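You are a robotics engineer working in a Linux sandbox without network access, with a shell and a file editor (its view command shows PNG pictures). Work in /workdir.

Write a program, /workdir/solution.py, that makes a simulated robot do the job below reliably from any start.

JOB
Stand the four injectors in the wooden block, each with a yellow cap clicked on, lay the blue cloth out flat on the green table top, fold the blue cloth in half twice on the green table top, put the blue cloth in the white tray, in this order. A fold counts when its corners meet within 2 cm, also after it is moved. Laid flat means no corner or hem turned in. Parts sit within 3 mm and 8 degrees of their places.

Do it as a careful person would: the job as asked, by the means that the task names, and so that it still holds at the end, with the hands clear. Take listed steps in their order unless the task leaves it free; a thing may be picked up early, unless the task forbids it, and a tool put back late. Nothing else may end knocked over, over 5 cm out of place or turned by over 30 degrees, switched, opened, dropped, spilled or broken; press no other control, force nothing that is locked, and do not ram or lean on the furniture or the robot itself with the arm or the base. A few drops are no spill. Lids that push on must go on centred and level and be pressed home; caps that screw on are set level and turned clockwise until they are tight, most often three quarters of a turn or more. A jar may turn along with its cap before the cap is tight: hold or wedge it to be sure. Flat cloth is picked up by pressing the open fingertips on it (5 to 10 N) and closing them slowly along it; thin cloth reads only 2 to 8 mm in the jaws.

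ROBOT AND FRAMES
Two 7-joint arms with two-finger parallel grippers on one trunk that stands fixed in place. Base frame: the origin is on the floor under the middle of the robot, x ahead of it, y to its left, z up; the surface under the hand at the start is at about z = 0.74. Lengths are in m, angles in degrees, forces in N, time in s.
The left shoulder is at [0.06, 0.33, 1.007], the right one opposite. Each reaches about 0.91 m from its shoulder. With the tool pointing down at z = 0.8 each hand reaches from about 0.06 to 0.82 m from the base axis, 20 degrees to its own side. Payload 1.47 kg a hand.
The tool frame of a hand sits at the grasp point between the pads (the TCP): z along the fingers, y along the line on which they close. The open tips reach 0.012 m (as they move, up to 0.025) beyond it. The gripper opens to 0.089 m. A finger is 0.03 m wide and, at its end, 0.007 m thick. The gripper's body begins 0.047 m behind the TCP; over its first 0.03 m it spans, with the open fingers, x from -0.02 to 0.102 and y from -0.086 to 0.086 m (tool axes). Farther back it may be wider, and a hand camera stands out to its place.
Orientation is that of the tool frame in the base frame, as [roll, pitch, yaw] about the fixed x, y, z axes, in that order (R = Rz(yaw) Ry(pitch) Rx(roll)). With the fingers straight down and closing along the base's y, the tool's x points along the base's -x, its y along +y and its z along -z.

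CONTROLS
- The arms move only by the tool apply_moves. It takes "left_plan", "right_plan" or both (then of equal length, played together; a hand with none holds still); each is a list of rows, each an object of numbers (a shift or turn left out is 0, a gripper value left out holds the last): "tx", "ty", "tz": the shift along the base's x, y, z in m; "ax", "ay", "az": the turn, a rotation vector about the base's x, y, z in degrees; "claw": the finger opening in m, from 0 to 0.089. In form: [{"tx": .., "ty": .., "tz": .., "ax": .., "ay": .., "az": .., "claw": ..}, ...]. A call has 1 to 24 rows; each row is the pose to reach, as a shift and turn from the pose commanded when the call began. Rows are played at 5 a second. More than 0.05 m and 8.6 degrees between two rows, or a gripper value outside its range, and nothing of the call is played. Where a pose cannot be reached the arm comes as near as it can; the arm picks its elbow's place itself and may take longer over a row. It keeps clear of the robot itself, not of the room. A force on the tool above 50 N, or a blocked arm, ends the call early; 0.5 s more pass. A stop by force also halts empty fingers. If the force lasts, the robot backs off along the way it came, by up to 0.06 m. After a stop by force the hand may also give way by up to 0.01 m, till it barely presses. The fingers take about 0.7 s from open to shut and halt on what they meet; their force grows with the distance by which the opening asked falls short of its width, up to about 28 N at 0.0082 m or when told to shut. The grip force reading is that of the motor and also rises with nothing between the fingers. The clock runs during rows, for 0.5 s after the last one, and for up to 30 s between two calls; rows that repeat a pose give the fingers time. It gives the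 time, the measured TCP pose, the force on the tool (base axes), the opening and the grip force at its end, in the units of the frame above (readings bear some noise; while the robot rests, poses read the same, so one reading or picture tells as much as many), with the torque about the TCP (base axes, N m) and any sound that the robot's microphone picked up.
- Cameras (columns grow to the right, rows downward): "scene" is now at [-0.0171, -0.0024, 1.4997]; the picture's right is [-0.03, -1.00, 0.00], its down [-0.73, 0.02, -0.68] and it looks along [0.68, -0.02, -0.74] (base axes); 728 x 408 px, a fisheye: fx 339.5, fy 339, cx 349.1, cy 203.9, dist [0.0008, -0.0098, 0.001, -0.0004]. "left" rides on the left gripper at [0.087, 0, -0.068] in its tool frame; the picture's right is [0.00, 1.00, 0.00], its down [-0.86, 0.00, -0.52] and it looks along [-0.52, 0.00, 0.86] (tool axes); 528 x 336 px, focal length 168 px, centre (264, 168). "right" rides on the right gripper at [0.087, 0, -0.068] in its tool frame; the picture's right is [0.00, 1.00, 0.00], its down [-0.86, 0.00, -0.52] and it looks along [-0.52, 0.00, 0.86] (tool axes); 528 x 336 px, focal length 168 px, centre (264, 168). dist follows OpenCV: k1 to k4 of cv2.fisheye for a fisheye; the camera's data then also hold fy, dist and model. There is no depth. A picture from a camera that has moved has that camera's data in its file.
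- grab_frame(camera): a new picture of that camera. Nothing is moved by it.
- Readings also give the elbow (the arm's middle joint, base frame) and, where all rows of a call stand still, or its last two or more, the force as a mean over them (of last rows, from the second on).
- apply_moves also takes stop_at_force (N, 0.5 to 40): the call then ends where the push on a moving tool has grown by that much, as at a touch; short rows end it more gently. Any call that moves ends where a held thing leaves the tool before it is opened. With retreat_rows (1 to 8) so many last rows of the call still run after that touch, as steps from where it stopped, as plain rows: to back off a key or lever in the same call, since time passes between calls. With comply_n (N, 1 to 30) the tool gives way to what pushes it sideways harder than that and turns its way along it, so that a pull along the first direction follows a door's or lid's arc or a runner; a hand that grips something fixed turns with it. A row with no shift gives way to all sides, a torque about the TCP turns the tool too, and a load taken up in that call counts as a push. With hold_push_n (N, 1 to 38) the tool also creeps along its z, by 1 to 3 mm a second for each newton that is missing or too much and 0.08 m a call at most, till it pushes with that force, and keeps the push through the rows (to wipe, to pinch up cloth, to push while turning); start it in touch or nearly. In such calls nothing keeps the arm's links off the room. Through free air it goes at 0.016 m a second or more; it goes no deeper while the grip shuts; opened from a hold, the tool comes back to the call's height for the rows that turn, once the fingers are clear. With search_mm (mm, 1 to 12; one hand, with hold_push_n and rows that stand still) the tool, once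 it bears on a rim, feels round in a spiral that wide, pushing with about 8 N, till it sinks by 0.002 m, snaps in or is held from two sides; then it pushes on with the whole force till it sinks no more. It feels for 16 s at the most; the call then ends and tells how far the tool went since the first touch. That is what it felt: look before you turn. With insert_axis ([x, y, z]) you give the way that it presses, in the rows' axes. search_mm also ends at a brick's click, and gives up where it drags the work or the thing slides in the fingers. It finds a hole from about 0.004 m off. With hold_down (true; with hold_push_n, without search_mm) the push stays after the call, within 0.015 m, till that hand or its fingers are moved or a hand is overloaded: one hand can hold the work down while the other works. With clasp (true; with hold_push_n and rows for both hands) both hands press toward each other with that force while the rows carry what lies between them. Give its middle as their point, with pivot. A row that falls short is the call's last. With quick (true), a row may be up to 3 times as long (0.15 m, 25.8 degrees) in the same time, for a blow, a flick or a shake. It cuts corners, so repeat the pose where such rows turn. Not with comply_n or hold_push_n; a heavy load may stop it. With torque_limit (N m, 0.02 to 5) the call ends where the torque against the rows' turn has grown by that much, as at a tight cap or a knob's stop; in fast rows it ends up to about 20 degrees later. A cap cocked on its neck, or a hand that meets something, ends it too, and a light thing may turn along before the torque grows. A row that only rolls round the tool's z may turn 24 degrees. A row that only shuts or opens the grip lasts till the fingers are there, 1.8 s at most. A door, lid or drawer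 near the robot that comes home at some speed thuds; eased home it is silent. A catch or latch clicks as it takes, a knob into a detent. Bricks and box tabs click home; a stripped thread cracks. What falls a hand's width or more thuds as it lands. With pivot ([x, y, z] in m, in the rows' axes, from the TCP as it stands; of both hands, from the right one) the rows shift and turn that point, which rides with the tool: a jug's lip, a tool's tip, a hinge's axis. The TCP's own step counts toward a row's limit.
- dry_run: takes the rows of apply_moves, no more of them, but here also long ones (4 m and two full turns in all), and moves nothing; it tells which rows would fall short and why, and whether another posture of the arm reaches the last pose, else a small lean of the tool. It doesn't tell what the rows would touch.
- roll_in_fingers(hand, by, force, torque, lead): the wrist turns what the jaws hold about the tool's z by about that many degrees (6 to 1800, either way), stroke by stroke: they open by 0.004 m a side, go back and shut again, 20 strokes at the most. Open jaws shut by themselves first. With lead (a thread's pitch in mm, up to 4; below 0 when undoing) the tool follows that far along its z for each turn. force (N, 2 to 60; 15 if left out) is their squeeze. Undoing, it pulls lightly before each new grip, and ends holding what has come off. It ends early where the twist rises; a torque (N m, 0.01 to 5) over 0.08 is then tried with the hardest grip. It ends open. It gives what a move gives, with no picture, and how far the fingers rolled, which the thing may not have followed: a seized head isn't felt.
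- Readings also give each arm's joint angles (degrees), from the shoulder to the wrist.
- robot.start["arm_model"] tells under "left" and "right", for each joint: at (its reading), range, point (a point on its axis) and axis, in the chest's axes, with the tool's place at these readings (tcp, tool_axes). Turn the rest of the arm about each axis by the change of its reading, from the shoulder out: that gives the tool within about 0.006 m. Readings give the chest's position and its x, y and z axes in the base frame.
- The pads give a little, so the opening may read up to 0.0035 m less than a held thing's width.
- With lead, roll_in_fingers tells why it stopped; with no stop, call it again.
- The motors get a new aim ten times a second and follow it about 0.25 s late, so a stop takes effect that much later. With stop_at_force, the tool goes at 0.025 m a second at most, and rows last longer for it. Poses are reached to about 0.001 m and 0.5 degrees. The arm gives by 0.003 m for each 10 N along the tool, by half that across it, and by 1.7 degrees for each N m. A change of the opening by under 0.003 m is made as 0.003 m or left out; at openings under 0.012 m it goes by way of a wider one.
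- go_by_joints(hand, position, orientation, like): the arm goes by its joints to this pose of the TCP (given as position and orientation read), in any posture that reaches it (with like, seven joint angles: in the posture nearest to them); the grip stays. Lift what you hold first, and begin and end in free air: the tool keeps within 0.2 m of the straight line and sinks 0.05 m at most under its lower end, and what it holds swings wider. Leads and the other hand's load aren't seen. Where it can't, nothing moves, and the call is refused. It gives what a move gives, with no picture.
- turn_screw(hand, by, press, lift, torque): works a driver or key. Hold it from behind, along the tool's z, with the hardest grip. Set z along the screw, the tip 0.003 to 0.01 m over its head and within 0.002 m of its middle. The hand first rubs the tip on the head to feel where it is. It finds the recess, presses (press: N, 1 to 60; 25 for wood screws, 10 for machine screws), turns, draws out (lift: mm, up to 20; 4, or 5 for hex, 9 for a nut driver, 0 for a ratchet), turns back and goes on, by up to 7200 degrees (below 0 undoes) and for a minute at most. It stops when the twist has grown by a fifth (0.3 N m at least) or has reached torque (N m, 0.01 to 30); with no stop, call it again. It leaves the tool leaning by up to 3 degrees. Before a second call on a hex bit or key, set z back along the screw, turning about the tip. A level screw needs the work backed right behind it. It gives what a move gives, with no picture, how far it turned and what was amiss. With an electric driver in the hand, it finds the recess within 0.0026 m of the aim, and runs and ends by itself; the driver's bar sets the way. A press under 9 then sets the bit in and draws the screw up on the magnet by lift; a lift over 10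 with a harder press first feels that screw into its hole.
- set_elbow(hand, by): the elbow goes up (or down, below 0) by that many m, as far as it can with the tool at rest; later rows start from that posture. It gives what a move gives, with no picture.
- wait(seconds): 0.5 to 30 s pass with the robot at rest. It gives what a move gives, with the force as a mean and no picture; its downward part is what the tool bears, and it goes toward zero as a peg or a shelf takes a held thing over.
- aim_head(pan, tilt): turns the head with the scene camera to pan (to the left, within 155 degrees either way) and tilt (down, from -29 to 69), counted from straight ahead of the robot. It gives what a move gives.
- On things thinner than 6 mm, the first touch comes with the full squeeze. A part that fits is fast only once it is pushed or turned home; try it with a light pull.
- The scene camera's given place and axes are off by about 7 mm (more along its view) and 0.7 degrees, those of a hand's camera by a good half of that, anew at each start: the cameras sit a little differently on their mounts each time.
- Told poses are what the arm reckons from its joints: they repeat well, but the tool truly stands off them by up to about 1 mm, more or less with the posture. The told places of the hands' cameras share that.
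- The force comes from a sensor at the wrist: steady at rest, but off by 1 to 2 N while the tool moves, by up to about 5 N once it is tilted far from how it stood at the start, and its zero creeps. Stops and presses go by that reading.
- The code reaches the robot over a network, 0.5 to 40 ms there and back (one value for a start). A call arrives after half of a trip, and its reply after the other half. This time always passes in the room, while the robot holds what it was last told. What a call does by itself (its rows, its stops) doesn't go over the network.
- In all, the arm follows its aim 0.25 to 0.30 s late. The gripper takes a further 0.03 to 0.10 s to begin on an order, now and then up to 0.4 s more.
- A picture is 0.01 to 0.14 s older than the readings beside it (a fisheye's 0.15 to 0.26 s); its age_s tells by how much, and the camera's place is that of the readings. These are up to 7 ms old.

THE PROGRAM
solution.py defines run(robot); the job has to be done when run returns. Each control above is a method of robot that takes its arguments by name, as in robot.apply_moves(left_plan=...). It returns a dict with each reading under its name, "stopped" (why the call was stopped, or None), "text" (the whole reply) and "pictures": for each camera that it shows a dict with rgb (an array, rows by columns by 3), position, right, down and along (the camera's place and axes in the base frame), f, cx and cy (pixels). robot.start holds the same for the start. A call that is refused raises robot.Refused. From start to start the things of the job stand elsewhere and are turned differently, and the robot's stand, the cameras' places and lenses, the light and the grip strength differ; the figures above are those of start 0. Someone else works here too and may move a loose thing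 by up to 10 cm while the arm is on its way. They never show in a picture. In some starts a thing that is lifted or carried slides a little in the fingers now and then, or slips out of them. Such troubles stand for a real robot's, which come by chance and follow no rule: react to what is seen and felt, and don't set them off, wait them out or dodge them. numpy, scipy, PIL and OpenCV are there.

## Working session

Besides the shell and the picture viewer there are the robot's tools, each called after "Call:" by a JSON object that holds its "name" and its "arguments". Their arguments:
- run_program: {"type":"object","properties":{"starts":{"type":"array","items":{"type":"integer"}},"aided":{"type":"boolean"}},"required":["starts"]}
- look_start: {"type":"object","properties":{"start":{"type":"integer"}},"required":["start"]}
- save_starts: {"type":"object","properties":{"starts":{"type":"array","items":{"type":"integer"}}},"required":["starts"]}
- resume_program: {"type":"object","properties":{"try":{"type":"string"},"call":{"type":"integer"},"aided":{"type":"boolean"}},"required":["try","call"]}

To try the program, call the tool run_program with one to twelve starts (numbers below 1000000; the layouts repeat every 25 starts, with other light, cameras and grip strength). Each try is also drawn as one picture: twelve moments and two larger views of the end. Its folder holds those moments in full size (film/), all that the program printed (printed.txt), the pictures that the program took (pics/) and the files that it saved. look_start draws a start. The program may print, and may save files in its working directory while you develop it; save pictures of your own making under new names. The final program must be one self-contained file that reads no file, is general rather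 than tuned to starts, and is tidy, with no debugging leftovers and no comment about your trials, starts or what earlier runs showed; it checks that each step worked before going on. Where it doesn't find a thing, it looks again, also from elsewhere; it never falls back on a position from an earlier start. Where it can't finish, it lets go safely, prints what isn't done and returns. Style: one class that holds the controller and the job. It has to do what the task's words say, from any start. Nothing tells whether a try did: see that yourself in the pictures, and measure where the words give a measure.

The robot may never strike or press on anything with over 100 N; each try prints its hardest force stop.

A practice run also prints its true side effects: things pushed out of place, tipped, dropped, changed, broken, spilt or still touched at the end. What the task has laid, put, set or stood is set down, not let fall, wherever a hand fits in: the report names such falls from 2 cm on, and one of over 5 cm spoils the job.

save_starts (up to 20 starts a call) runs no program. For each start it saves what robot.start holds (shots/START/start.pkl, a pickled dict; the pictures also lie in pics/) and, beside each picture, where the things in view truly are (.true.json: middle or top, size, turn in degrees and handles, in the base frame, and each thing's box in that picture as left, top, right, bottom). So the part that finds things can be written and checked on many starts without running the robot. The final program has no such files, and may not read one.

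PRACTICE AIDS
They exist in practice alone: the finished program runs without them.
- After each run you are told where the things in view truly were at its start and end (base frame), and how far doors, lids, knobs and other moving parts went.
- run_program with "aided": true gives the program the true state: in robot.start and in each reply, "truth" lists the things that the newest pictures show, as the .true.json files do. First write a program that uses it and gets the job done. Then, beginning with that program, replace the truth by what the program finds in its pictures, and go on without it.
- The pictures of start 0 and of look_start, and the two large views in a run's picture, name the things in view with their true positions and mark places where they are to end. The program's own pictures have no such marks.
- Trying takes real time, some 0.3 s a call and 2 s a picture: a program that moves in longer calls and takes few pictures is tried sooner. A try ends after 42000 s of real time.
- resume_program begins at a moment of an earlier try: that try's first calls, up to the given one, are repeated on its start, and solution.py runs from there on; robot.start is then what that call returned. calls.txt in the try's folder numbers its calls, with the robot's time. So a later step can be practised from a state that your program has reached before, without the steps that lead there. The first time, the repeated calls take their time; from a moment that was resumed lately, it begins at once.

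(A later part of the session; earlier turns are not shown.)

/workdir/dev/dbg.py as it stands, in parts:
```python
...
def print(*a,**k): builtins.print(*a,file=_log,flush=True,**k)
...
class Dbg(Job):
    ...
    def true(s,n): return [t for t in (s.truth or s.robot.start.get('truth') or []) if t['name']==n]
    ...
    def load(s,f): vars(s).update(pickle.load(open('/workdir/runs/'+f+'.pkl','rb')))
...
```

```bash
cd /workdir && cat dev/11_looking.py dev/12_handling.py
```

```text
    # ------------------------------------------------------------------ looking

    def view(self, hand):
        """A new picture of a hand's camera, with its pose and its colours set right."""
        self.call("wait", seconds=0.5)
        view = make_view(self.call("grab_frame", camera=hand)["pictures"][hand], self.mounts[hand], self.gains[hand])
        if self.width(hand) < OPEN - 0.004:
            points, hidden = gripper_points(round(self.width(hand), 3)), np.zeros(view.free.shape, np.uint8)
            for side, low, high in product((1, -1), (-0.016,), (0.03,)):
                finger = points[(side * points[:, 1] >= 0) & (points[:, 2] > low) & (points[:, 2] < high)]
                cv2.fillConvexPoly(hidden, cv2.convexHull(project(view, placed(finger, [self.pose(hand)])[0]).astype(np.int32)), 1)
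            hidden[250:] = 1
            view.free = view.free & (cv2.dilate(hidden, np.ones((9, 9), np.uint8)) == 0)
        return read_colours(view)

    def watch(self, hand, eye, targets, liked=None):
        """A view of some places from an eye point, or from as little above it as the hand's room allows."""
        room, now = obstacles(self.scene), self.axes(hand) if liked is None else liked
        best, body = (np.inf, None), np.vstack([gripper_points(width) for width in (0.0, 0.045, OPEN)])
        for rise in np.arange(0, 0.2, 0.025):
            place, options = np.asarray(eye, float) + UP * rise, []
            for yaw, pitch in product(range(-170, 180, 20), (0, -15, -30, -45)):
                axes = attitude(yaw, pitch)
                camera = Record(place=place, axes=axes @ CAMERA_AXES, f=185.0, centre=np.array([264.0, 168.0]))
                missed = 1 - sample(gripper_mask(), project(camera, targets)).mean()
                turn = Rotation.from_matrix(axes @ now.T).magnitude()
                options.append((5 * missed + (0.15 if liked is None else 0.8) * turn + 12 * rise + 0.3 * attitude_costs(axes, self.azimuth(hand, place)), axes))
            for cost, axes in sorted(options, key=lambda option: option[0]):
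                pose = (place - axes @ CAMERA_AT, axes)
                if cost < best[0] and clearance(room, placed(body, [pose]))[0] > 0.015:
                    effort = strain(self.posture(hand, *pose))
                    if effort < 1.1:
                        best = min(best, (cost + effort ** 2, pose), key=lambda option: option[0])
        if best[1] is not None:
            self.travel(hand, best[1], OPEN)
        return self.view(hand)

    def calibrate(self, hand, middle):
        """Find how the hand's camera sits on its mount, from views of the bare table."""
        azimuth, pictures = self.azimuth(hand, middle), []
        for twist, pitch, eye in ((-80, -20, (0.07, 0.0, 0.22)), (-45, -28, (-0.05, -0.04, 0.21)), (-25, 0, (0.04, -0.06, 0.18)),
                                  (25, -28, (-0.04, 0.05, 0.25)), (40, 0, (0.08, 0.02, 0.19)), (80, -20, (-0.02, -0.05, 0.22))):
            axes = attitude(azimuth + twist, pitch)
            place = middle + eye - axes @ CAMERA_AT
            while strain(self.posture(hand, place, axes)) > 1.2 and apart(place, middle) < 0.3:
                place = place - heading(azimuth) * 0.02 * np.sign(apart(place, self.chest + self.models[hand].point[0]) - 0.45)
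            self.travel(hand, (place, axes), OPEN)
            view = self.view(hand)
            pictures.append(dict(view.picture, rgb=view.rgb))
        self.mounts[hand], residual = mount_error(pictures, middle)
        if DEBUG: print('cal', hand, self.mounts[hand], residual)

    def park(self, hand):
        place = self.chest + [0.38, SIDE[hand] * 0.45, 0.08]
        self.travel(hand, (place, attitude(0)), OPEN)

    def set_up(self):
        """Get to know the cameras and the things that stay where they are."""
        scene, views = self.scene, []
        for hand in HANDS:
            self.swing(hand, self.chest + [0.42, 0.05 + SIDE[hand] * 0.29, 0.1], attitude(0, -30))
            self.grip(hand, OPEN)
        middle = at(self.chest + [0.55, 0, 0], scene.table)
        for hand in HANDS:
            view = self.view(hand)
            ahead, seen = from_above(view, level_grid(middle + [0.1, -0.05, 0], 0.2, 0.005))
            shown = view.rgb[is_green(view.rgb * TABLE_COLOUR / np.median(ahead[seen], axis=0)) & view.free]
            self.gains[hand] = TABLE_COLOUR / np.median(shown, axis=0)
            views.append(read_colours(make_view(view.picture, self.mounts[hand], self.gains[hand])))
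        scene.edges = table_edges(views, middle)
        block = find_box(views, "block", middle + [0, 0.1, 0.062], (0.3, 0.5))
        bare = at(block.top + [0.03, -0.33, 0], scene.table)
        self.park("left")
        self.calibrate("right", bare)
        self.park("right")
        self.calibrate("left", bare)
        square = lattice((-0.12, 0, 0.2, 0.42), (-0.25, 0, 0.35), [-0.05])
        views = [self.watch("left", block.top + [0.1, side, 0.36], block.top + square) for side in (-0.15, 0.1)]
        scene.boxes = {"block": find_box(views, "block", block.top, 0.15),
                       "rack": find_box(views, "rack", at(block.top, scene.table + 0.06), 0.18, range(-40, 41, 4)),
                       "tray": find_box(views, "tray", at(block.top + [0.25, 0, 0], scene.table + 0.022), (0.15, 0.3), range(-44, 46, 4)),
                       "basket": find_box(views, "basket", at(block.top + [0, 0.25, 0], scene.table + 0.045), 0.15, range(-24, 25, 4))}
        self.place_board()
        grid = level_grid(bare + [0, -0.25, 0.02], 0.28, 0.005)
        cloth = grid[ndimage.binary_opening(evidence(views, "blue", grid)[0] > 0.4, iterations=2)]
        if len(cloth):
            scene.heaps = [make_box((cloth.min(axis=0) + cloth.max(axis=0)) / 2 + UP * 0.03, 0.0, np.ptp(cloth, axis=0) + [0.02, 0.02, 0.05])]

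    def place_board(self):
        scene, rack = self.scene, self.scene.boxes["rack"]
        board = make_box(rack.top - RACK_ON_BOARD * rack.turn[:, 0] - UP * SIZES["rack"][2], rack.yaw, SIZES["board"])
        scene.boxes["board"] = board
        scene.area = (board.top[:2] + [0.03, -0.17], np.array([0.22, 0.35]))

    def follow_box(self, views, name, reach):
        """Bring a box up to date, on the level where it shows best."""
        old, table = self.scene.boxes[name], self.scene.table
        levels = (table + 0.062, table + 0.05) if name == "block" else (old.top[2],)
        finds = [find_box(views, name, at(old.top, level), reach, old.yaw + np.arange(-32, 33, 4)) for level in levels]
        found = max(finds, key=lambda box: box.match + box.clearness + 0.1 * (box.top[2] == old.top[2]))
        if found.match > 0.25:
            self.scene.boxes[name] = found

    def survey(self):
        """Find the block, the injectors and the caps anew, looking from more places while some are missing."""
        scene, views = self.scene, []
        eyes = [(0.02, -0.41), (0.02, -0.3), (0.02, -0.17), (0.045, -0.04), (0.045, 0.07), (-0.09, 0.05),
                (-0.08, -0.08), (0.14, 0.0), (-0.03, 0.14), (-0.08, -0.25), (0.12, -0.25)]
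        if self.position("left")[1] > scene.boxes["board"].top[1] - 0.1:
            eyes[:6] = eyes[5::-1]
        for eye in eyes:
            board = scene.boxes["board"]
            targets = board.top + lattice(np.linspace(-0.14, 0.16, 5), eye[1] + np.linspace(-0.13, 0.08, 4), [0]) @ board.turn.T
            views.append(self.watch("left", board.top + board.turn @ at(eye, 0.24), targets, attitude(-90, -15)))
            if len(views) in (6, 8, 11):
                self.read_scene(views)
                if len(scene.things) == 8:
                    break

    def read_scene(self, views):
        scene = self.scene
        self.follow_box(views, "rack", 0.11)
        self.follow_box(views, "block", 0.13)
        self.place_board()
        for view in views:
            prepare(view, scene)
        known, scene.views, scene.things = [thing.seat for thing in scene.things], views, []
        for name in ("block", "rack"):
            for index, hole in enumerate(holes_of(scene.boxes[name])):
                filled = clutter(views, hole) > (0.22 if (name, index) in known else 0.27)
                capped = name == "block" and evidence(views, "cap", hole + lattice((-0.004, 0.004), (-0.004, 0.004), [0.048]))[0].mean() > 0.55
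                for kind, height, there in (("injector", 0.002, filled), ("cap", 0.043, filled and capped)):
                    if there:
                        scene.things.append(make_thing(kind, hole + UP * height, UP, (name, index)))
                        claim(views, scene.things[-1])
        for kind in PROFILES:
            scene.things += find_loose(views, scene, kind, max(4 - len(self.things(kind)), 0))

    def things(self, kind, seat=None):
        """The things of a kind: all, those in the block or the rack, or the loose ones."""
        return [thing for thing in self.scene.things if thing.kind == kind and seat in (None, thing.seat[0])]

    def look_closer(self, thing, eyes):
        """Fit a thing anew to views from close by; tell whether it is still there."""
        scene = self.scene
        views = [self.watch("left", thing.place + eye, thing.place + lattice((-0.035, 0.035), (-0.035, 0.035), [0])) for eye in eyes]
        return self.refit(thing, views + sorted(scene.views, key=lambda view: apart(view.place, thing.place))[:2])

    def refit(self, thing, views):
        scene = self.scene
        for view in views:
            prepare(view, scene)
        for other in scene.things:
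            if other is not thing:
                claim(views, other)
        if thing.kind == "cap":
            found = fit_cap(views, scene, [(thing.place, level) for level in supports(scene, thing.place)])
        else:
            found = fit_injector(views, scene, thing)
        if DEBUG and (not found.sound or np.linalg.norm(found.place - thing.place) > 0.003 or found.axis @ thing.axis < 0.99): print('  refit', thing.kind, found.place - thing.place, found.axis, 'mis %.2f sure %.2f' % (found.misfit, found.sure), found.sound)
        if found.sound and np.linalg.norm(found.place - thing.place) < 0.03:
            vars(thing).update(vars(found), examined=True)
            return True
        self.doubted.append(thing.place)
        return sum(np.linalg.norm(place - thing.place) < 0.008 for place in self.doubted) > 1

    # ------------------------------------------------------------------ handling

    def plan(self, thing, goals, scene=None):
        """The best way for the left hand to take a thing and bring it to one of the goals, or None."""
        room, local, ways = obstacles(scene or self.scene, thing), hold_attitudes(), holds(thing.kind)
        ends, slides = [thing] + goals, exits(scene or self.scene, thing, self.least_room)
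        if not slides:
            return None
        drawn_out = exit_shifts(slides[0])[[1, 2, 4]] if np.hypot(*slides[0][:2]) > 0.025 else ()
        axes = np.array([frame_of(end.axis) @ local for end in ends])
        costs = np.array([attitude_costs(turned, self.azimuth("left", end.place)) + end.cost for end, turned in zip(ends, axes)])
        for place, turned in self.failed:
            if np.linalg.norm(place - thing.place) < 0.01:
                costs[0] += 1.5 * np.exp(-((axes[0] - turned) ** 2).sum(axis=(-1, -2)) / 0.3)
        pairs = costs[0][None, :, None] + costs[1:, None]

        @lru_cache(maxsize=None)
        def judge(index, turn, lean):
            turned = axes[index, turn, lean]
            cost = hold_costs(room, ends[index], turned, ways, self.least_room, () if index else drawn_out)
            if not np.isfinite(cost).any():
                return cost
            effort = strain(self.posture("left", *hold_pose(ends[index], turned, ways[0])))
            return cost + (effort ** 2 if effort < 1.15 else np.inf)

        best, extras = None, np.array([hold.cost for hold in ways])
        for flat in np.argsort(pairs, axis=None)[:np.isfinite(pairs).sum()]:
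            goal, turn, turn_there, lean = map(int, np.unravel_index(flat, pairs.shape))
            if (best and pairs.flat[flat] > best.cost - 0.25) or judge.cache_info().misses > 3000:
                break
            if np.isfinite(judge(0, turn, lean)).any():
                total = pairs.flat[flat] + extras + judge(0, turn, lean) + judge(goal + 1, turn_there, lean)
                if total.min() < (best.cost if best else np.inf):
                    hold = ways[np.argmin(total)]
                    best = Record(cost=total.min(), thing=thing, hold=hold, goal=goals[goal], axes=axes[0, turn, lean],
                                  axes_there=axes[goal + 1, turn_there, lean], slides=slides)
        return best

    def failures(self, thing):
        """How often a hold on a thing has failed where it is now."""
        return sum(np.linalg.norm(place - thing.place) < 0.01 for place, _ in self.failed)

    def creep(self, goal, force, step=0.005):
        """Move the left hand to a place until it meets something; tell how far short it stopped."""
        self.move("left", goal, step=step, stop_at_force=force)
        return float(np.linalg.norm(self.position("left") - goal))

    def back_off(self, opening):
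        """Open the left hand's fingers and draw them out along themselves."""
        self.grip("left", opening)
        self.shift("left", -0.04 * self.axes("left")[:, 2], step=0.015)

    def holding(self, plan):
        return abs(self.width("left") - plan.hold.width) < (0.006 if plan.thing.kind == "cap" else 0.0035)

    def take(self, plan):
        """Take the planned hold and lift the thing free; tell whether it is in the hand."""
        thing, hold = plan.thing, plan.hold
        place, axes = hold_pose(thing, plan.axes, hold)
        self.failed.append((thing.place, axes))
        if not self.travel("left", (place - 0.04 * axes[:, 2], axes), hold.opening):
            return False
        if thing.seat[0] == "loose":
            view = self.view("left")
            prepare(view, self.scene)
            for other in self.scene.things:
                if other is not thing:
                    claim([view], other)
            found = fit_outline([view], thing, on_its_level, 3)
            if DEBUG and (found.misfit > 0.35 or apart(found.place, thing.place) > 0.005): print('  hover', found.place - thing.place, 'mis %.2f' % found.misfit, found.sound)
            off = found.place - thing.place
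            gone = found.seen and found.misfit > 0.5 or np.linalg.norm(off - 0.65 * (off @ thing.axis) * thing.axis) > 0.007
            if gone and self.failures(thing) < 2:
                return False
        if self.creep(place, 6) > 0.003:
            if DEBUG: print('  blocked', self.position("left") - place)
            self.back_off(hold.opening)
            return False
        self.grip("left", 0.0)
        skin = skin_of(thing)
        plan.skin = (skin - place) @ axes
        if self.holding(plan):
            room, points = obstacles(self.scene, thing), np.vstack([skin, placed(gripper_points(hold.width), [(place, axes)])[0]])
            slide = max(plan.slides, key=lambda slide: min(clearance(room, points + exit_shifts(slide)[:, None]).min(), 0.002)
                        - 0.03 * np.hypot(*slide[:2]))
            if DEBUG and slide[:2].any(): print('  slide out', slide)
            if self.follow({"left": [place + slide, place + slide + UP * 0.005]}, step=0.005, stop_at_force=10) and self.holding(plan):
                self.failed.pop()
                return True
            if self.holding(plan):
                self.creep(place, 6)
        if DEBUG: print('  no hold', self.width("left"), self.state["stopped"])
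        self.back_off(hold.opening)
        return False

    def bring(self, plan, above):
        """Carry the held thing to a little above its goal."""
        place, axes = hold_pose(plan.goal, plan.axes_there, plan.hold)
        self.travel("left", (place + UP * above, axes), held=plan)
        return self.holding(plan) and np.linalg.norm(self.position("left") - place - UP * above) < 0.005

    def set_down(self, plan):
        """Put the held thing on the table at its goal, or straight below if it does not get there."""
        place = hold_pose(plan.goal, plan.axes_there, plan.hold)[0]
        if not self.bring(plan, 0.02):
            place = at(self.position("left"), place[2])
        if self.holding(plan):
            self.creep(place, 4, 0.004)
        self.back_off(min(plan.hold.opening + 0.004, OPEN))

    def free_spot(self, thing):
        """A roomy place on the bare table within easy reach of the left hand."""
        scene, board = self.scene, self.scene.boxes["board"]
        spots = at(board.top, scene.table + 0.01) + lattice(np.arange(-0.09, 0.2, 0.015), np.arange(-0.405, -0.15, 0.015), [0])
        size = 0.045 if thing.kind == "injector" else 0.01
        room = np.min([box_distance(box, spots) for box in (*scene.boxes.values(), *scene.heaps)], axis=0) - 0.03
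        for other in scene.things:
            if other is not thing:
                room = np.minimum(room, thing_distance(other, spots))
        brink = np.maximum(0.16 - inside_by(scene.edges, spots), 0)
        stained = evidence(scene.views, "injector", spots[:, None] + lattice((-0.025, 0, 0.025), (-0.025, 0, 0.025), [-0.01]))[0].mean(axis=1)
        reach = np.linalg.norm((spots - self.chest - self.models["left"].point[0])[:, :2], axis=1)
        score = np.minimum(room - size, 0.04) - 0.25 * brink - 0.03 * stained - 0.6 * np.maximum(np.abs(reach - 0.52) - 0.12, 0)
        return spots[np.argmax(score - 0.02 * np.linalg.norm(spots - thing.place, axis=1))]

    def resting_goals(self, thing, rise):
        """Ways for a thing to be set on a free spot with its axis rising by this angle; best it lies across the arm."""
        spot, goals = self.free_spot(thing), []
        drops = (0.0003,) if thing.kind == "injector" else (0.0003, 0.003)
        for turn, drop in product(range(0, 360, 30) if abs(rise) < 90 else [0], drops):
            axis = heading(self.azimuth("left", spot) + turn) * np.cos(np.radians(rise)) + UP * np.sin(np.radians(rise))
            goals.append(make_thing(thing.kind, at(spot, self.scene.table + depth_below(thing.kind, axis[2]) + drop), axis))
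            goals[-1].cost = 100 * drop + (0.6 * abs(abs(wrap(turn)) - 90) / 90 if abs(rise) < 45 else 0)
        return goals

    def slide(self, name, by):
        """Take the block, or the wall of the laundry basket, between the fingers and slide it."""
        box, options = self.scene.boxes[name], []
        room = obstacles(self.scene, box)
        if name == "block":
            spots, yaws, opening, shut = box.top + np.outer((0, 0.023, -0.023, 0.046, -0.046, 0.07, -0.07), box.turn[:, 1]), (-90, 90), 0.066, 0.0
        else:
            wall = box.top - box.turn[:, 1] * (box.half[1] - 0.003)
            spots, yaws, opening, shut = wall + np.outer((0, 0.02, -0.02, 0.04, -0.04, 0.06, -0.06), box.turn[:, 0]), (0,), 0.018, 0.013
        for spot, yaw, roll in product(spots, yaws, (0, 10, -10)):
            axes = attitude(box.yaw + yaw, 0, roll)
            pose = (spot - UP * 0.011 - axes[:, 2] * tip_reach(opening), axes)
            free = clearance(room, placed(gripper_points(opening), [(pose[0] + UP * rise, axes) for rise in (0, 0.02, 0.04)])).min()
            effort = max(strain(self.posture("left", pose[0] + part * by, axes)) for part in (0, 1))
            options.append((effort ** 2 + 10 * apart(spot, spots[0]) + abs(roll) / 20 - 300 * min(free, 0.004), free, pose))
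        _, free, (place, axes) = min(options, key=lambda option: option[0])
        if DEBUG: print('  slide', name, by, free, place)
        if free < 0 or not self.travel("left", (place + UP * 0.05, axes), opening):
            return False
        reached = self.creep(place, 8) < 0.004
        if reached:
            self.grip("left", shut)
            start = self.position("left")
            self.creep(start + by, 22)
            done = (self.position("left") - start) * [1, 1, 0]
            self.scene.boxes[name] = make_box(box.top + done, box.yaw, 2 * box.half)
            self.slid[name] = self.slid.get(name, 0) + done
        self.grip("left", opening)
        self.shift("left", UP * 0.05, step=0.015)
        return reached
```

```bash
cd /workdir && cat dev/13_injectors.py; cat dev/off.py; cat /tmp/t.py
```

```text
    # ------------------------------------------------------------------ injectors and caps

    def in_the_open(self, thing):
        return min(box_distance(box, thing.place) for box in self.scene.boxes.values()) > 0.055

    def examine(self, thing):
        """Look at a loose thing from above and from a side; a cap on its side is looked at from both ends."""
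        if thing.examined:
            return True
        if thing.kind == "injector":
            along = unit(thing.axis * [1, 1, 0]) if thing.axis[2] < 0.8 else unit((self.scene.boxes["block"].top - thing.place) * [-1, -1, 0])
            return self.look_closer(thing, [UP * 0.14 + along * 0.07, UP * 0.14 - along * 0.07])
        views = [self.watch("left", thing.place + UP * 0.11, thing.place + lattice((-0.02, 0.02), (-0.02, 0.02), [0]))]
        if not self.refit(thing, views):
            return False
        for end in (1, -1):
            if abs(thing.axis[2]) < 0.5 and thing.sure < 0.25:
                ends = unit(thing.axis * np.sign(thing.axis @ (thing.place - self.chest))) * end
                views.append(self.watch("left", thing.place + UP * 0.11 + ends * 0.09, thing.place + lattice((-0.02, 0.02), (-0.02, 0.02), [0])))
                self.refit(thing, views)
        return True

    def lay_out(self, thing, scene=None):
        """A plan to set a loose thing on the bare table as it lies."""
        rise = 0 if thing.kind == "injector" or abs(thing.axis[2]) < 0.5 else 90 * np.sign(thing.axis[2])
        return self.plan(thing, self.resting_goals(thing, rise), scene)

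    def turn_up(self, cap):
        """A plan to set a cap down so far turned that it tips from its top onto its side, or from there onto its rim."""
        if cap.kind != "cap" or cap.axis[2] > 0.5 or cap.sure < 0.15 and not self.in_the_open(cap):
            return None
        for goal in self.tipped:
            if cap.sure < 0.25 and apart(goal.place, cap.place) < 0.03 and goal.axis @ cap.axis < 0:
                cap.axis = -cap.axis
        return self.plan(cap, self.resting_goals(cap, 70 if cap.axis[2] > -0.5 else -20))

    def can_wait(self, thing):
        """Whether a thing can still be taken where it lies when the block is full and all is back in its place."""
        scene = self.scene
        boxes = {name: make_box(box.top - self.slid.get(name, 0), box.yaw, 2 * box.half) for name, box in scene.boxes.items()}
        things = [other for other in scene.things if other.seat[0] == "loose"]
        things += [make_thing("injector", hole + UP * 0.005, UP) for hole in holes_of(boxes["block"])]
        self.least_room = ROOMY
        return self.in_the_open(thing) or self.lay_out(thing, Record(**{**vars(scene), "boxes": boxes, "things": things})) is not None

    def next_hole(self):
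        """The injector to be, in the first free hole: filled in a row, the holes leave the hand one free side."""
        taken = [thing.seat[1] for thing in self.things("injector", "block")]
        return [make_thing("injector", hole + UP * 0.002, UP, ("block", index))
                for index, hole in enumerate(holes_of(self.scene.boxes["block"])) if index not in taken][:1]

    def move_out(self, thing):
        """Lay a thing out if it can be taken; tell whether anything was tried."""
        if self.examine(thing):
            plan = self.turn_up(thing) or self.lay_out(thing)
            if plan is None:
                return False
            if self.take(plan):
                self.set_down(plan)
                if -0.5 < plan.goal.axis[2] < -0.1:
                    self.tipped.append(plan.goal)
        return True

    def give_up_hold(self, plan):
        """Lay what the hand holds on the bare table again."""
        if not self.holding(plan):
            self.back_off(OPEN)
            return
        self.shift("left", UP * 0.05, step=0.015)
        local, room = frame_of(plan.goal.axis).T @ plan.axes_there, obstacles(self.scene, plan.thing)
        options = []
        for goal, turn in product(self.resting_goals(plan.thing, 90 if plan.thing.kind == "cap" else 0), range(0, 360, 15)):
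            axes = frame_of(goal.axis) @ spin(UP * np.radians(turn)) @ local
            options.append((attitude_costs(axes, self.azimuth("left", goal.place)) + goal.cost, goal, axes))
        for cost, goal, axes in sorted(options, key=lambda option: option[0]):
            pose = hold_pose(goal, axes, plan.hold)
            if clearance(room, placed(gripper_points(plan.hold.opening), [pose]))[0] > -0.001 and strain(self.posture("left", *pose)) < 1.15:
                plan.goal, plan.axes_there = goal, axes
                break
        self.set_down(plan)

    def insert(self, thing):
        """Stand an injector in a free hole of the block; tell whether anything was tried."""
        if thing.seat[0] == "loose" and not self.examine(thing):
            return True
        plan = self.plan(thing, self.next_hole())
        if plan is None or abs(plan.hold.along) > 0.027:
            return False
        if not self.take(plan):
            return True
        if self.bring(plan, 0.057) and self.sink(hold_pose(plan.goal, plan.axes_there, plan.hold)[0]):
            self.back_off(plan.hold.opening)
        else:
            self.give_up_hold(plan)
        return True

    def sink(self, seat):
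        """Lower the held injector into its hole; circling the nozzle in the hole brings the loose block into line."""
        for force in (3, 5, 8, 12):
            self.creep(seat - UP * 0.012, force, 0.004)
            left = self.position("left")[2] - seat[2]
            if DEBUG: print('  sink', left, self.force("left"), self.width("left"))
            if left < 0.012:
                if left > 0.003:
                    self.creep(seat - UP * 0.004, 10, 0.003)
                return left > -0.009
            if left > 0.038 or self.width("left") < 0.015:
                return False
            centre = seat + UP * (max(left, 0.024) + 0.004)
            self.follow({"left": [centre] + [centre + heading(turn * 24) * (0.0072 - 0.0012 * turn / 42) for turn in range(42)] + [centre]})
        return False

    def put_on(self, cap):
        """Put a standing cap on an injector that has none; tell whether anything was tried."""
        capped = [thing.seat for thing in self.things("cap", "block")]
        goals = [make_thing("cap", injector.place + UP * 0.042, UP, injector.seat)
                 for injector in self.things("injector", "block") if injector.seat not in capped]
        if not goals:
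            return False
        if not self.examine(cap):
            return True
        plan = self.plan(cap, goals[:1]) if cap.axis[2] > 0.5 else None
        if plan is None:
            return self.move_out(cap)
        if not self.take(plan):
            return True
        seat, self.heard = hold_pose(plan.goal, plan.axes_there, plan.hold)[0], ""
        if self.bring(plan, 0.02):
            self.move("left", seat + UP * 0.015)
            self.creep(seat - UP * 0.006, 3, 0.002)
            if DEBUG: print('  cap touch', self.position("left") - seat)
            if self.position("left")[2] > seat[2] + 0.004:
                self.call("apply_moves", left_plan=[{}] * 3, hold_push_n=10, search_mm=4)
                if DEBUG: print('  cap search', self.position("left") - seat, self.force("left"))
            if -0.0045 < self.position("left")[2] - seat[2] < 0.004 and self.holding(plan):
                top = plan.goal.place + (self.position("left") - seat) * [1, 1, 0] + UP * 0.007
                self.back_off(plan.hold.opening)
                self.press(top, plan.goal.seat)
                return True
        self.give_up_hold(plan)
        return True

    def press(self, top, seat):
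        """Press a cap home with the shut fingertips, and listen for its click."""
        axes = attitude(self.scene.boxes["block"].yaw - 90)
        self.travel("left", (top + UP * (TIP + 0.012), axes), 0.0)
        self.creep(top + UP * (TIP - 0.006), 3, 0.002)
        rest = self.position("left")
        for force in (20, 38, 38):
            if "snap" not in self.heard and rest[2] > top[2] + TIP - 0.005:
                self.call("apply_moves", left_plan=[{}] * 9, hold_push_n=force)
        if DEBUG: print('  press', rest - top - UP * TIP, self.heard)
        if "snap" in self.heard:
            self.clicked.add(seat)
        self.shift("left", UP * 0.06, step=0.02)

    def make_room(self, thing):
        """Move a cap, the block or the laundry basket away from a thing that cannot be taken."""
        boxes, caps = self.scene.boxes, [cap for cap in self.things("cap", "loose") if cap is not thing]
        board, block, basket = boxes["board"], boxes["block"], boxes["basket"]
        if any(self.move_out(cap) for cap in caps if thing_distance(thing, cap.place) < 0.045):
            return True
        away = -np.sign((thing.place - block.top) @ block.turn[:, 0]) * block.turn[:, 0]
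        spare = 0.067 - (block.top - board.top) @ away
        if "basket" not in self.slid and box_distance(basket, thing.place) < (0.03 if spare > 0.015 else 0.07):
            if self.slide("basket", basket.turn[:, 1] * 0.04):
                return True
        if spare < 0.015 or box_distance(block, thing.place) > 0.09:
            return False
        sweep = make_box(block.top + away * spare / 2, block.yaw, 2 * block.half + [spare, 0, 0.012])
        if any(self.move_out(cap) for cap in caps if box_distance(sweep, cap.place) < 0.012):
            return True
        room = obstacles(self.scene, block, board, *self.things("injector", "block"), *self.things("cap", "block"))
        front = block.place + away * block.half[0] + lattice([0], np.linspace(-1, 1, 25) * block.half[1], (-0.018, -0.01, 0.02)) @ block.turn.T
        way = 0.0
        while way < spare - 0.004 and clearance(room, front + away * (way + 0.005)) > 0.003:
            way += 0.005
        if way > 0.012 and self.slide("block", away * way):
            return True
        return "basket" not in self.slid and box_distance(basket, thing.place) < 0.07 and self.slide("basket", basket.turn[:, 1] * 0.04)

    def slide_back(self):
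        """Put the block and the laundry basket back where they stood; tell whether one was moved."""
        moved = [name for name, by in list(self.slid.items()) if self.slide(name, -by)]
        for name in moved:
            del self.slid[name]
        return bool(moved)

    def next_step(self):
        """Do the next thing that brings the injectors and caps nearer their places; tell whether there was one."""
        caps, injectors = (sorted(self.things(kind, "loose"), key=self.failures) for kind in ("cap", "injector"))
        standing = [thing for thing in injectors if thing.axis[2] > 0.9]
        lying = [thing for thing in injectors if thing.axis[2] <= 0.9]
        urgent = [thing for thing in lying + caps if not self.can_wait(thing)]
        if len(urgent) == 1 and urgent[0].kind == "injector" and self.insert(urgent[0]):
            return True
        for self.least_room in (ROOMY, TIGHT):
            if any(map(self.move_out, urgent)) or any(map(self.insert, standing + self.things("injector", "rack"))):
                return True
            if any(map(self.make_room, urgent + standing)) or any(map(self.move_out, standing)):
                return True
        if not urgent + standing and len(self.scene.things) == 8 and self.slide_back():
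            return True
        for self.least_room in (ROOMY, TIGHT):
            if any(map(self.insert, lying)) or any(map(self.move_out, lying)) or any(map(self.make_room, lying)):
                return True
        for cap in self.things("cap", "block"):
            if cap.seat not in self.clicked:
                self.heard = ""
                self.press(cap.place + UP * 0.007, cap.seat)
                return True
        for self.least_room in (ROOMY, TIGHT):
            if len(self.things("injector", "block")) == 4 and (any(map(self.put_on, caps)) or any(map(self.make_room, caps))):
                return True
        return False

    def injectors_done(self):
        return (len(self.things("injector", "block")) == 4 and not self.slid
                and sum(cap.seat in self.clicked for cap in self.things("cap", "block")) == 4)

    def stand_injectors(self):
        idle = 0
        for _ in range(50):
            self.survey()
            if self.injectors_done():
                return
            idle = 0 if self.next_step() else idle + 1
            if idle == 3:
                break
        raise Trouble("not all four injectors stand in the block with their caps clicked on")

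import pickle,time,sys,glob,json
DEBUG=1
exec(''.join(open(p).read() for p in sorted(glob.glob('/workdir/dev/[0-9][0-9]_*.py'))))
np.set_printoptions(precision=3,suppress=True,linewidth=200)
class R: start=pickle.load(open('/workdir/shots/0/start.pkl','rb'))
def synth(bx,by,things,blk=(-8,0),tray=(0.26,-0.06),basket=0):
    j=Job(R); sc=j.scene; b=np.array([bx,by,0.752])
    sc.boxes={'block':make_box(b+[blk[0]/1000,blk[1]/1000,0.05],0,SIZES['block']),'rack':make_box(b+[0.09,0,0.048],0,SIZES['rack']),'tray':make_box(b+[*tray,0.01],0,SIZES['tray']),'basket':make_box(b+[-0.01,0.272+basket,0.033],0,SIZES['basket'])}
    j.place_board(); sc.edges=np.array([[-1,0,-(bx-0.16)],[0,-1,-(by-0.785)]]); sc.views=[]
    for k,p,a in things:
        sc.things.append(make_thing({'i':'injector','c':'cap'}[k],b+np.array(p)/1000,UP if a=='^' else -UP if a=='v' else heading(a)))
    return j
A=lambda m:'(%d,%d,%d)'%tuple(Rotation.from_matrix(m@DOWN).as_euler('ZYX',degrees=True).round())
def show(p):
    print(None if p is None else ('c%.1f'%p.cost,A(p.axes),A(p.axes_there),p.goal.place,p.goal.axis,vars(p.hold)))
def pic(run,n):
    f=glob.glob('/workdir/runs/%s/pics/%03d_*.json'%(run,n))[0]; p=json.load(open(f)); p['rgb']=cv2.imread(f[:-4]+'png')[...,::-1]; return p
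def nums(run,cam='left'): return sorted(int(f.split('/')[-1].split('_')[0]) for f in glob.glob('/workdir/runs/%s/pics/*_%s.png'%(run,cam)))
def state(run,n):
    j=Job(R); vars(j).update(pickle.load(open('/workdir/runs/%s/st%d.pkl'%(run,n),'rb'))); j.scene.views=[]; return j
def tile(ims,cols,sc=1,name='/workdir/pics/m.png'):
    ims=[np.clip(i if i.ndim==3 else np.dstack([i]*3),0,255).astype(np.uint8) for i in ims]
    ims=[cv2.resize(i,None,fx=sc,fy=sc,interpolation=cv2.INTER_CUBIC if sc>1 else cv2.INTER_AREA) for i in ims]
    H=max(i.shape[0] for i in ims);W=max(i.shape[1] for i in ims)
    ims=[np.pad(i,((0,H-i.shape[0]),(0,W-i.shape[1]),(0,0))) for i in ims]
    while len(ims)%cols: ims.append(ims[0]*0)
    cv2.imwrite(name,np.vstack([np.hstack(ims[i:i+cols]) for i in range(0,len(ims),cols)])[...,::-1])
def grabs(run,lo,hi,j,cam='left'):
    d='/workdir/runs/'+run; g=[int(l.split()[0]) for l in open(d+'/calls.txt') if l.split()[-1]=='grab_frame']
    al=sorted(int(f.split('/')[-1].split('_')[0]) for f in glob.glob(d+'/pics/*.png'))[3:]; g=g[-len(al):]
    return [read_colours(make_view(pic(run,m),j.mounts[cam],j.gains[cam])) for n,m in zip(g,al) if lo<=n<=hi]
def crop(v,t,r=0.065,size=180,mode=0,others=()):
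    c=project(v,t.place); w=max(int(r*v.f/np.linalg.norm(t.place-v.place)*1.2),8); im=v.rgb*1.2
    if mode: im=np.dstack([v.maps[t.kind]*255]*3).astype(np.float32); im[~v.telling[t.kind]]=im[~v.telling[t.kind]]*[.3,.3,.3]+[0,0,90]
    i=cv2.resize(cv2.getRectSubPix(im.astype(np.float32),(2*w,2*w),tuple(map(float,c))),(size,size),interpolation=cv2.INTER_CUBIC)
    for th,col in zip(others,((255,0,0),(0,255,0))):
        for p in project(v,th.place+np.outer([-.045,-.03,0,.029,.045],th.axis)): cv2.circle(i,tuple(((p-c+w)*size/2/w).astype(int).tolist()),2,col,-1)
    return i
exec(open('/workdir/dev/off.py').read())
ims=[]
for run,n,sv,cl,T in (('110_start228',153,(130,153),(166,171),make_thing('injector',[.525,.381,.784],[0.03,-0.21,0.977])),('110_start234',72,(55,72),(73,80),make_thing('injector',[.52,.17,.785],[0,0.12,1]))):
    j=state(run,n); sc=j.scene; S=grabs(run,*sv,j)[-6:]; C=grabs(run,*cl,j)[:2]
    S=sorted(S,key=lambda v:apart(v.place,T.place))
    for v in S+C: prepare(v,sc)
    t=min(sc.things,key=lambda t:apart(t.place,T.place))
    for o in sc.things:
        if o is not t: claim(S+C,o)
    print(run,'survey',t.place-T.place,t.axis)
    for nm,V in (('C+2',C+S[:2]),('C+S',C+S),('S',S)):
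        f=fit_outline(V,fit_outline(V,t,freely,5),freely,5); g=fit_outline(V,T,freely,5); print(' ',nm,f.place-T.place,f.axis,'%.2f'%f.misfit,'| from truth',g.place-T.place,g.axis,'%.2f'%g.misfit)
    ims+=[crop(v,T,others=(T,t)) for v in C+S]+[crop(v,T,mode=1) for v in C+S]
tile(ims,8)
```

```bash
cd /workdir && ls shots | tr '\n' ' '; cat > /tmp/u.py <<'E'
import json,glob,numpy as np
for s in sorted(int(x.split('/')[-1]) for x in glob.glob('/workdir/shots/*')):
    T={}
    for f in glob.glob('/workdir/shots/%d/pics/*.true.json'%s):
        d=json.load(open(f)); d=d if isinstance(d,list) else d.get('things',d)
        for t in d: T[t['name'],tuple(t.get('centre',()))]=t
    b=[t for t in T.values() if 'board' in t['name']]
    if not b: print(s,'no board',{k[0] for k in T}); continue
    b=np.array(b[0].get('centre') or b[0].get('top'))
    print(s,s%25,*['(%s)t%d'%(','.join('%d'%round(x*1000) for x in np.array(t['centre'])-[b[0],b[1],0.74]),t['tilt']) for t in T.values() if t['name'].startswith('injector') and 'tilt' in t and 'board' not in t['name'] and t['tilt']>1])
E
python3 /tmp/u.py; cat shots/0/pics/000_scene.true.json | head -c 1500
```

```text
0 1 10 11 12 13 14 2 3 4 5 6 7 8 9 0 0
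1 1
2 2
3 3
4 4
5 5
6 6
7 7
8 no board {'cloth tray', 'laundry tray', 'tested injector', 'yellow peg', 'green table top', 'blue cloth', 'yellow dust cap', 'red peg', 'orange t-shirt'}
9 9
10 10
11 no board {'cloth tray', 'laundry tray', 'tested injector', 'green table top', 'blue cloth', 'yellow dust cap', 'orange t-shirt'}
12 12
13 no board {'cloth tray', 'laundry tray', 'tested injector', 'green table top', 'blue cloth', 'yellow dust cap', 'orange t-shirt'}
14 14
{"time_s": 0.0, "things": [{"name": "tested injector", "centre": [0.479, 0.44, 0.765], "size": [0.025, 0.025, 0.09], "yaw": 80.0, "tilt": 94, "foot_top_z": [0.749, 0.781], "box": [174, 249, 201, 256]}, {"name": "tested injector", "centre": [0.352, 0.429, 0.765], "size": [0.025, 0.025, 0.09], "yaw": 96.0, "tilt": 94, "foot_top_z": [0.749, 0.781], "box": [164, 286, 197, 300]}, {"name": "tested injector", "centre": [0.52, 0.402, 0.802], "size": [0.025, 0.025, 0.09], "yaw": -90.0, "tilt": 0, "foot_top_z": [0.757, 0.847], "box": [191, 222, 203, 242]}, {"name": "tested injector", "centre": [0.52, 0.356, 0.802], "size": [0.025, 0.025, 0.09], "yaw": -90.0, "tilt": 0, "foot_top_z": [0.757, 0.847], "box": [205, 222, 217, 243]}, {"name": "yellow dust cap", "centre": [0.3, 0.455, 0.759], "size": [0.017, 0.017, 0.014], "yaw": 31.0, "tilt": 0, "foot_top_z": [0.752, 0.766], "box": [164, 307, 174, 316]}, {"name": "yellow dust cap", "centre": [0.314, 0.287, 0.747], "size": [0.017, 0.017, 0.014], "yaw": -14.0, "tilt": 180, "foot_top_z": [0.74, 0.754], "box": [225, 309, 234, 317]}, {"name": "yellow dust cap", "centre": [0.359, 0.501, 0.759], "size": [0.017, 0.017, 0.014], "yaw": -96.0, "tilt": 0, "foot_top_z": [0.752, 0.766], "box": [156, 287, 164, 295]}, {"name": "yellow dust cap", "centre": [0.324, 0.373, 0.759], "size": [0.017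, 0.017, 0.014], "yaw": 127.0, "tilt": 0, "foot_top_z": [0.752, 0.766], "box": [193, 301, 203, 311]}, {"name": "blue cloth", "centre": [0.406, -0.185, 0.763], "corners"
```

```bash
cd /workdir && python3 /tmp/t.py; nproc
```

```text
110_start228 survey [ 0.005 -0.     0.003] [-0.23  -0.241  0.943]
  C+2 [-0.001 -0.005 -0.004] [ 0.094 -0.017  0.995] 0.19 | from truth [-0.001 -0.003 -0.   ] [ 0.049 -0.125  0.991] 0.19
  C+S [-0.001 -0.003 -0.   ] [ 0.039 -0.103  0.994] 0.18 | from truth [ 0.    -0.001  0.001] [ 0.008 -0.201  0.979] 0.17
  S [ 0.005 -0.     0.003] [-0.23  -0.241  0.943] 0.15 | from truth [ 0.001 -0.    -0.001] [-0.008 -0.203  0.979] 0.10
110_start234 survey [-0.004  0.006  0.005] [ 0.002 -0.146  0.989]
  C+2 [-0.006  0.01  -0.002] [ 0.164 -0.325  0.931] 0.18 | from truth [-0.004  0.008 -0.002] [ 0.083 -0.231  0.969] 0.18
  C+S [-0.006  0.01  -0.002] [ 0.158 -0.321  0.934] 0.18 | from truth [-0.004  0.008 -0.002] [ 0.078 -0.258  0.963] 0.19
  S [-0.004  0.006  0.005] [ 0.001 -0.141  0.99 ] 0.14 | from truth [-0.004  0.006  0.004] [ 0.002 -0.151  0.989] 0.14
2
```

```bash
cd /workdir && cat > /tmp/u.py <<'E'
import json,glob,numpy as np
for s in sorted(int(x.split('/')[-1]) for x in glob.glob('/workdir/shots/*')):
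    T={}
    for f in glob.glob('/workdir/shots/%d/pics/*.true.json'%s):
        d=json.load(open(f))['things']
        for t in d: T[t['name'],tuple(t.get('centre',()))]=t
    if s==0: print({k[0] for k in T})
    b=[t for t in T.values() if 'laundry tray' in t['name']]
    b=np.array(b[0].get('centre') or b[0].get('top'))+[0.01,-0.272,0]
    print(s,*['(%s)t%d'%(','.join('%d'%round(x*1000) for x in np.array(t['centre'])-[b[0],b[1],0.74]),t['tilt']) for t in T.values() if t['name']=='tested injector' and t['tilt']>1])
E
python3 /tmp/u.py
```

```text
{'tested injector', 'carrying block', 'laundry tray', 'injector board', 'green table top', 'blue cloth', 'cloth tray', 'yellow dust cap', 'white tray', 'orange t-shirt'}
0 (49,15,25)t94 (-78,4,25)t94Traceback (most recent call last):
  File "/tmp/u.py", line 9, in <module>
    b=np.array(b[0].get('centre') or b[0].get('top'))+[0.01,-0.272,0]
               ~^^^
IndexError: list index out of range
```

View /workdir/pics/m.png

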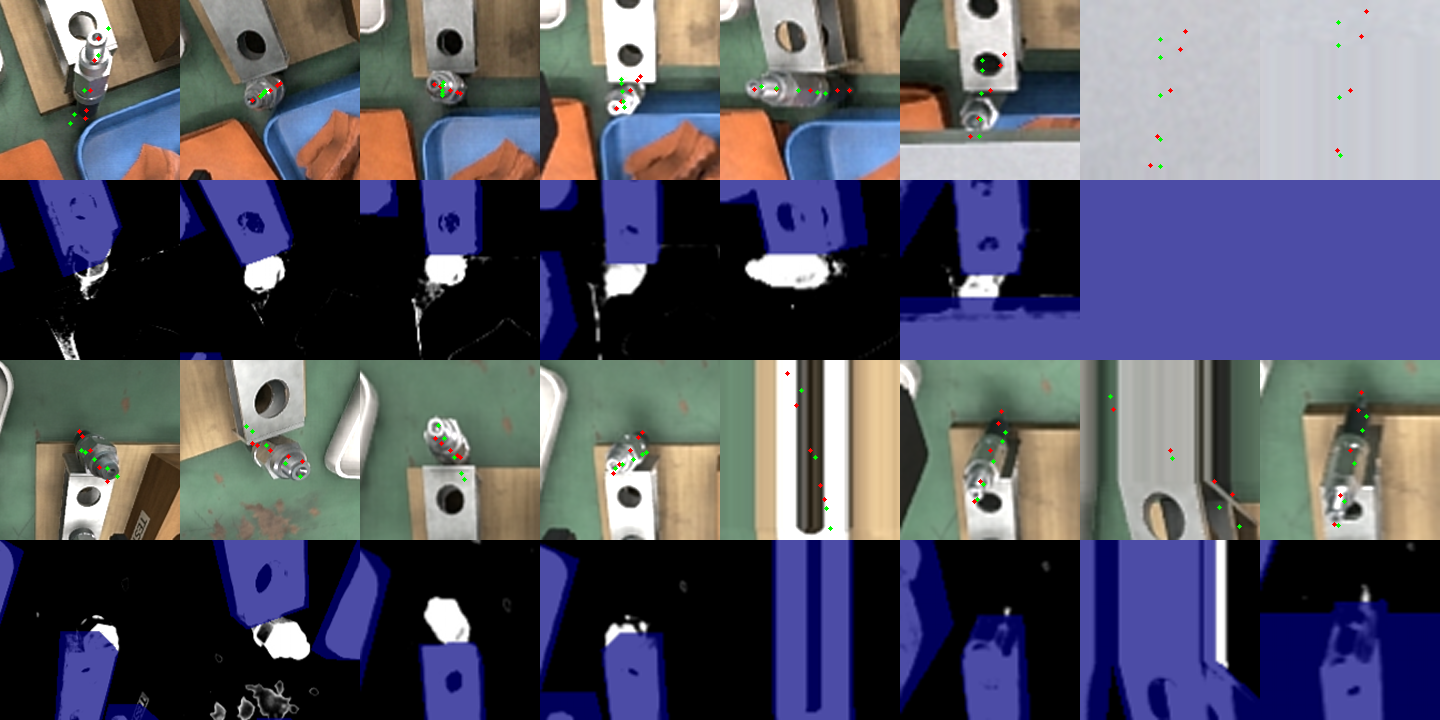

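```bash
cd /workdir && cat > /tmp/u.py <<'E'
import json,glob,numpy as np
for s in sorted(int(x.split('/')[-1]) for x in glob.glob('/workdir/shots/*')):
    T={}
    for f in glob.glob('/workdir/shots/%d/pics/*.true.json'%s):
        d=json.load(open(f))['things']
        for t in d: T[t['name'],tuple(t.get('centre',()))]=t
    b=[t for t in T.values() if t['name']=='injector board']
    b=np.array(b[0].get('centre') or b[0].get('top')) if b else np.zeros(3)
    print(s,*['(%s)t%d'%(','.join('%d'%round(x*1000) for x in np.array(t['centre'])-[b[0],b[1],0.74]),t['tilt']) for t in T.values() if t['name']=='tested injector' and t['tilt']>1])
E
python3 /tmp/u.py; ./lg2.sh 110_start234 60 140; ./lg2.sh 110_start228 150 230
```

```text
0 (49,15,25)t94 (-78,4,25)t94
1
2 (50,-1,25)t94 (91,-146,13)t90
3 (95,106,44)t12 (-76,25,25)t94 (48,-137,13)t90
4 (43,12,24)t90 (53,84,24)t90
5
6 (-97,6,25)t94 (51,27,25)t94 (-90,-91,24)t90
7 (46,83,24)t90
8 (498,360,25)t94
9
10 (-90,-116,12)t90 (49,4,24)t90
11 (677,341,12)t90
12 (51,70,24)t90 (31,20,24)t90 (49,-61,41)t53
13
14 (-82,114,13)t93 (59,0,24)t90 (61,56,24)t90
== 110_start234
#72 S6 blk(-7,2)-0m61 ir0ir1ir2 i(88,-97,38)^!err8 c(-126,-138,-4)5!tilt180 c(-73,-94,7)^ c(-94,71,7)^ c(48,83,7)^ n5
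 refit inj [0.0024 0.0033 -0.0254] [0.4727 -0.8812 0.] mis 0.77 sure 0.00 False
#98 S6 blk(-8,1)-0m60 ir0ir1ir2 n5
 refit inj [0.0021 0.003 -0.0224] [0.4828 -0.8758 0.] mis 0.80 sure 0.00 False
 #105 TAKE i(88,-97,35) c0.6 (-88,31,0) -> (0,20,0) (-8,70,52) (19,0,39)
 hover [0.0005 0.0102 0.] mis 4.37 False
#127 S6 blk(-8,0)-0m60 ir0ir1ir2 n5
 refit inj [0.0019 0.0041 -0.0225] [0.4823 -0.876 0.] mis 0.81 sure 0.00 False
 #134 TAKE i(88,-98,35) c0.8 (61,1,5) -> (0,10,0) (-8,69,52) (26,0,39)
 sink 0.0437 [0. -0.2 -1.6] 0.0224
== 110_start228
#153 S6 blk(-8,0)-0m63 ir2 n7
 refit cap [0.0004 -0.0001 0.] [0.7643 -0.6449 0.] mis 0.15 sure 0.00 True
 refit inj [-0.0068 -0.0043 -0.0072] [0.0945 -0.017 0.9954] mis 0.19 sure 0.00 True
 #171 TAKE i(94,102,28) c1.2 (-83,-18,-6) -> (-105,-20,0) (-8,69,52) (26,0,39)
 sink 0.0377 [-0.1 0. -1.5] 0.0256
 sink 0.0375 [0.3 -0.4 -1.7] 0.0252
 sink 0.0371 [0.2 0.2 0.1] 0.0252
 sink 0.0368 [-0.2 0.2 0.2] 0.0252
 #197 TEXT heard: thud, thud, thud, thud
#230 S11 blk(-7,0)-0m62 ir2 i(-68,-39,12)-128 n5
 refit cap [-0.0002 0. 0.] [0.7489 -0.6627 0.] mis 0.15 sure 0.01 True
```

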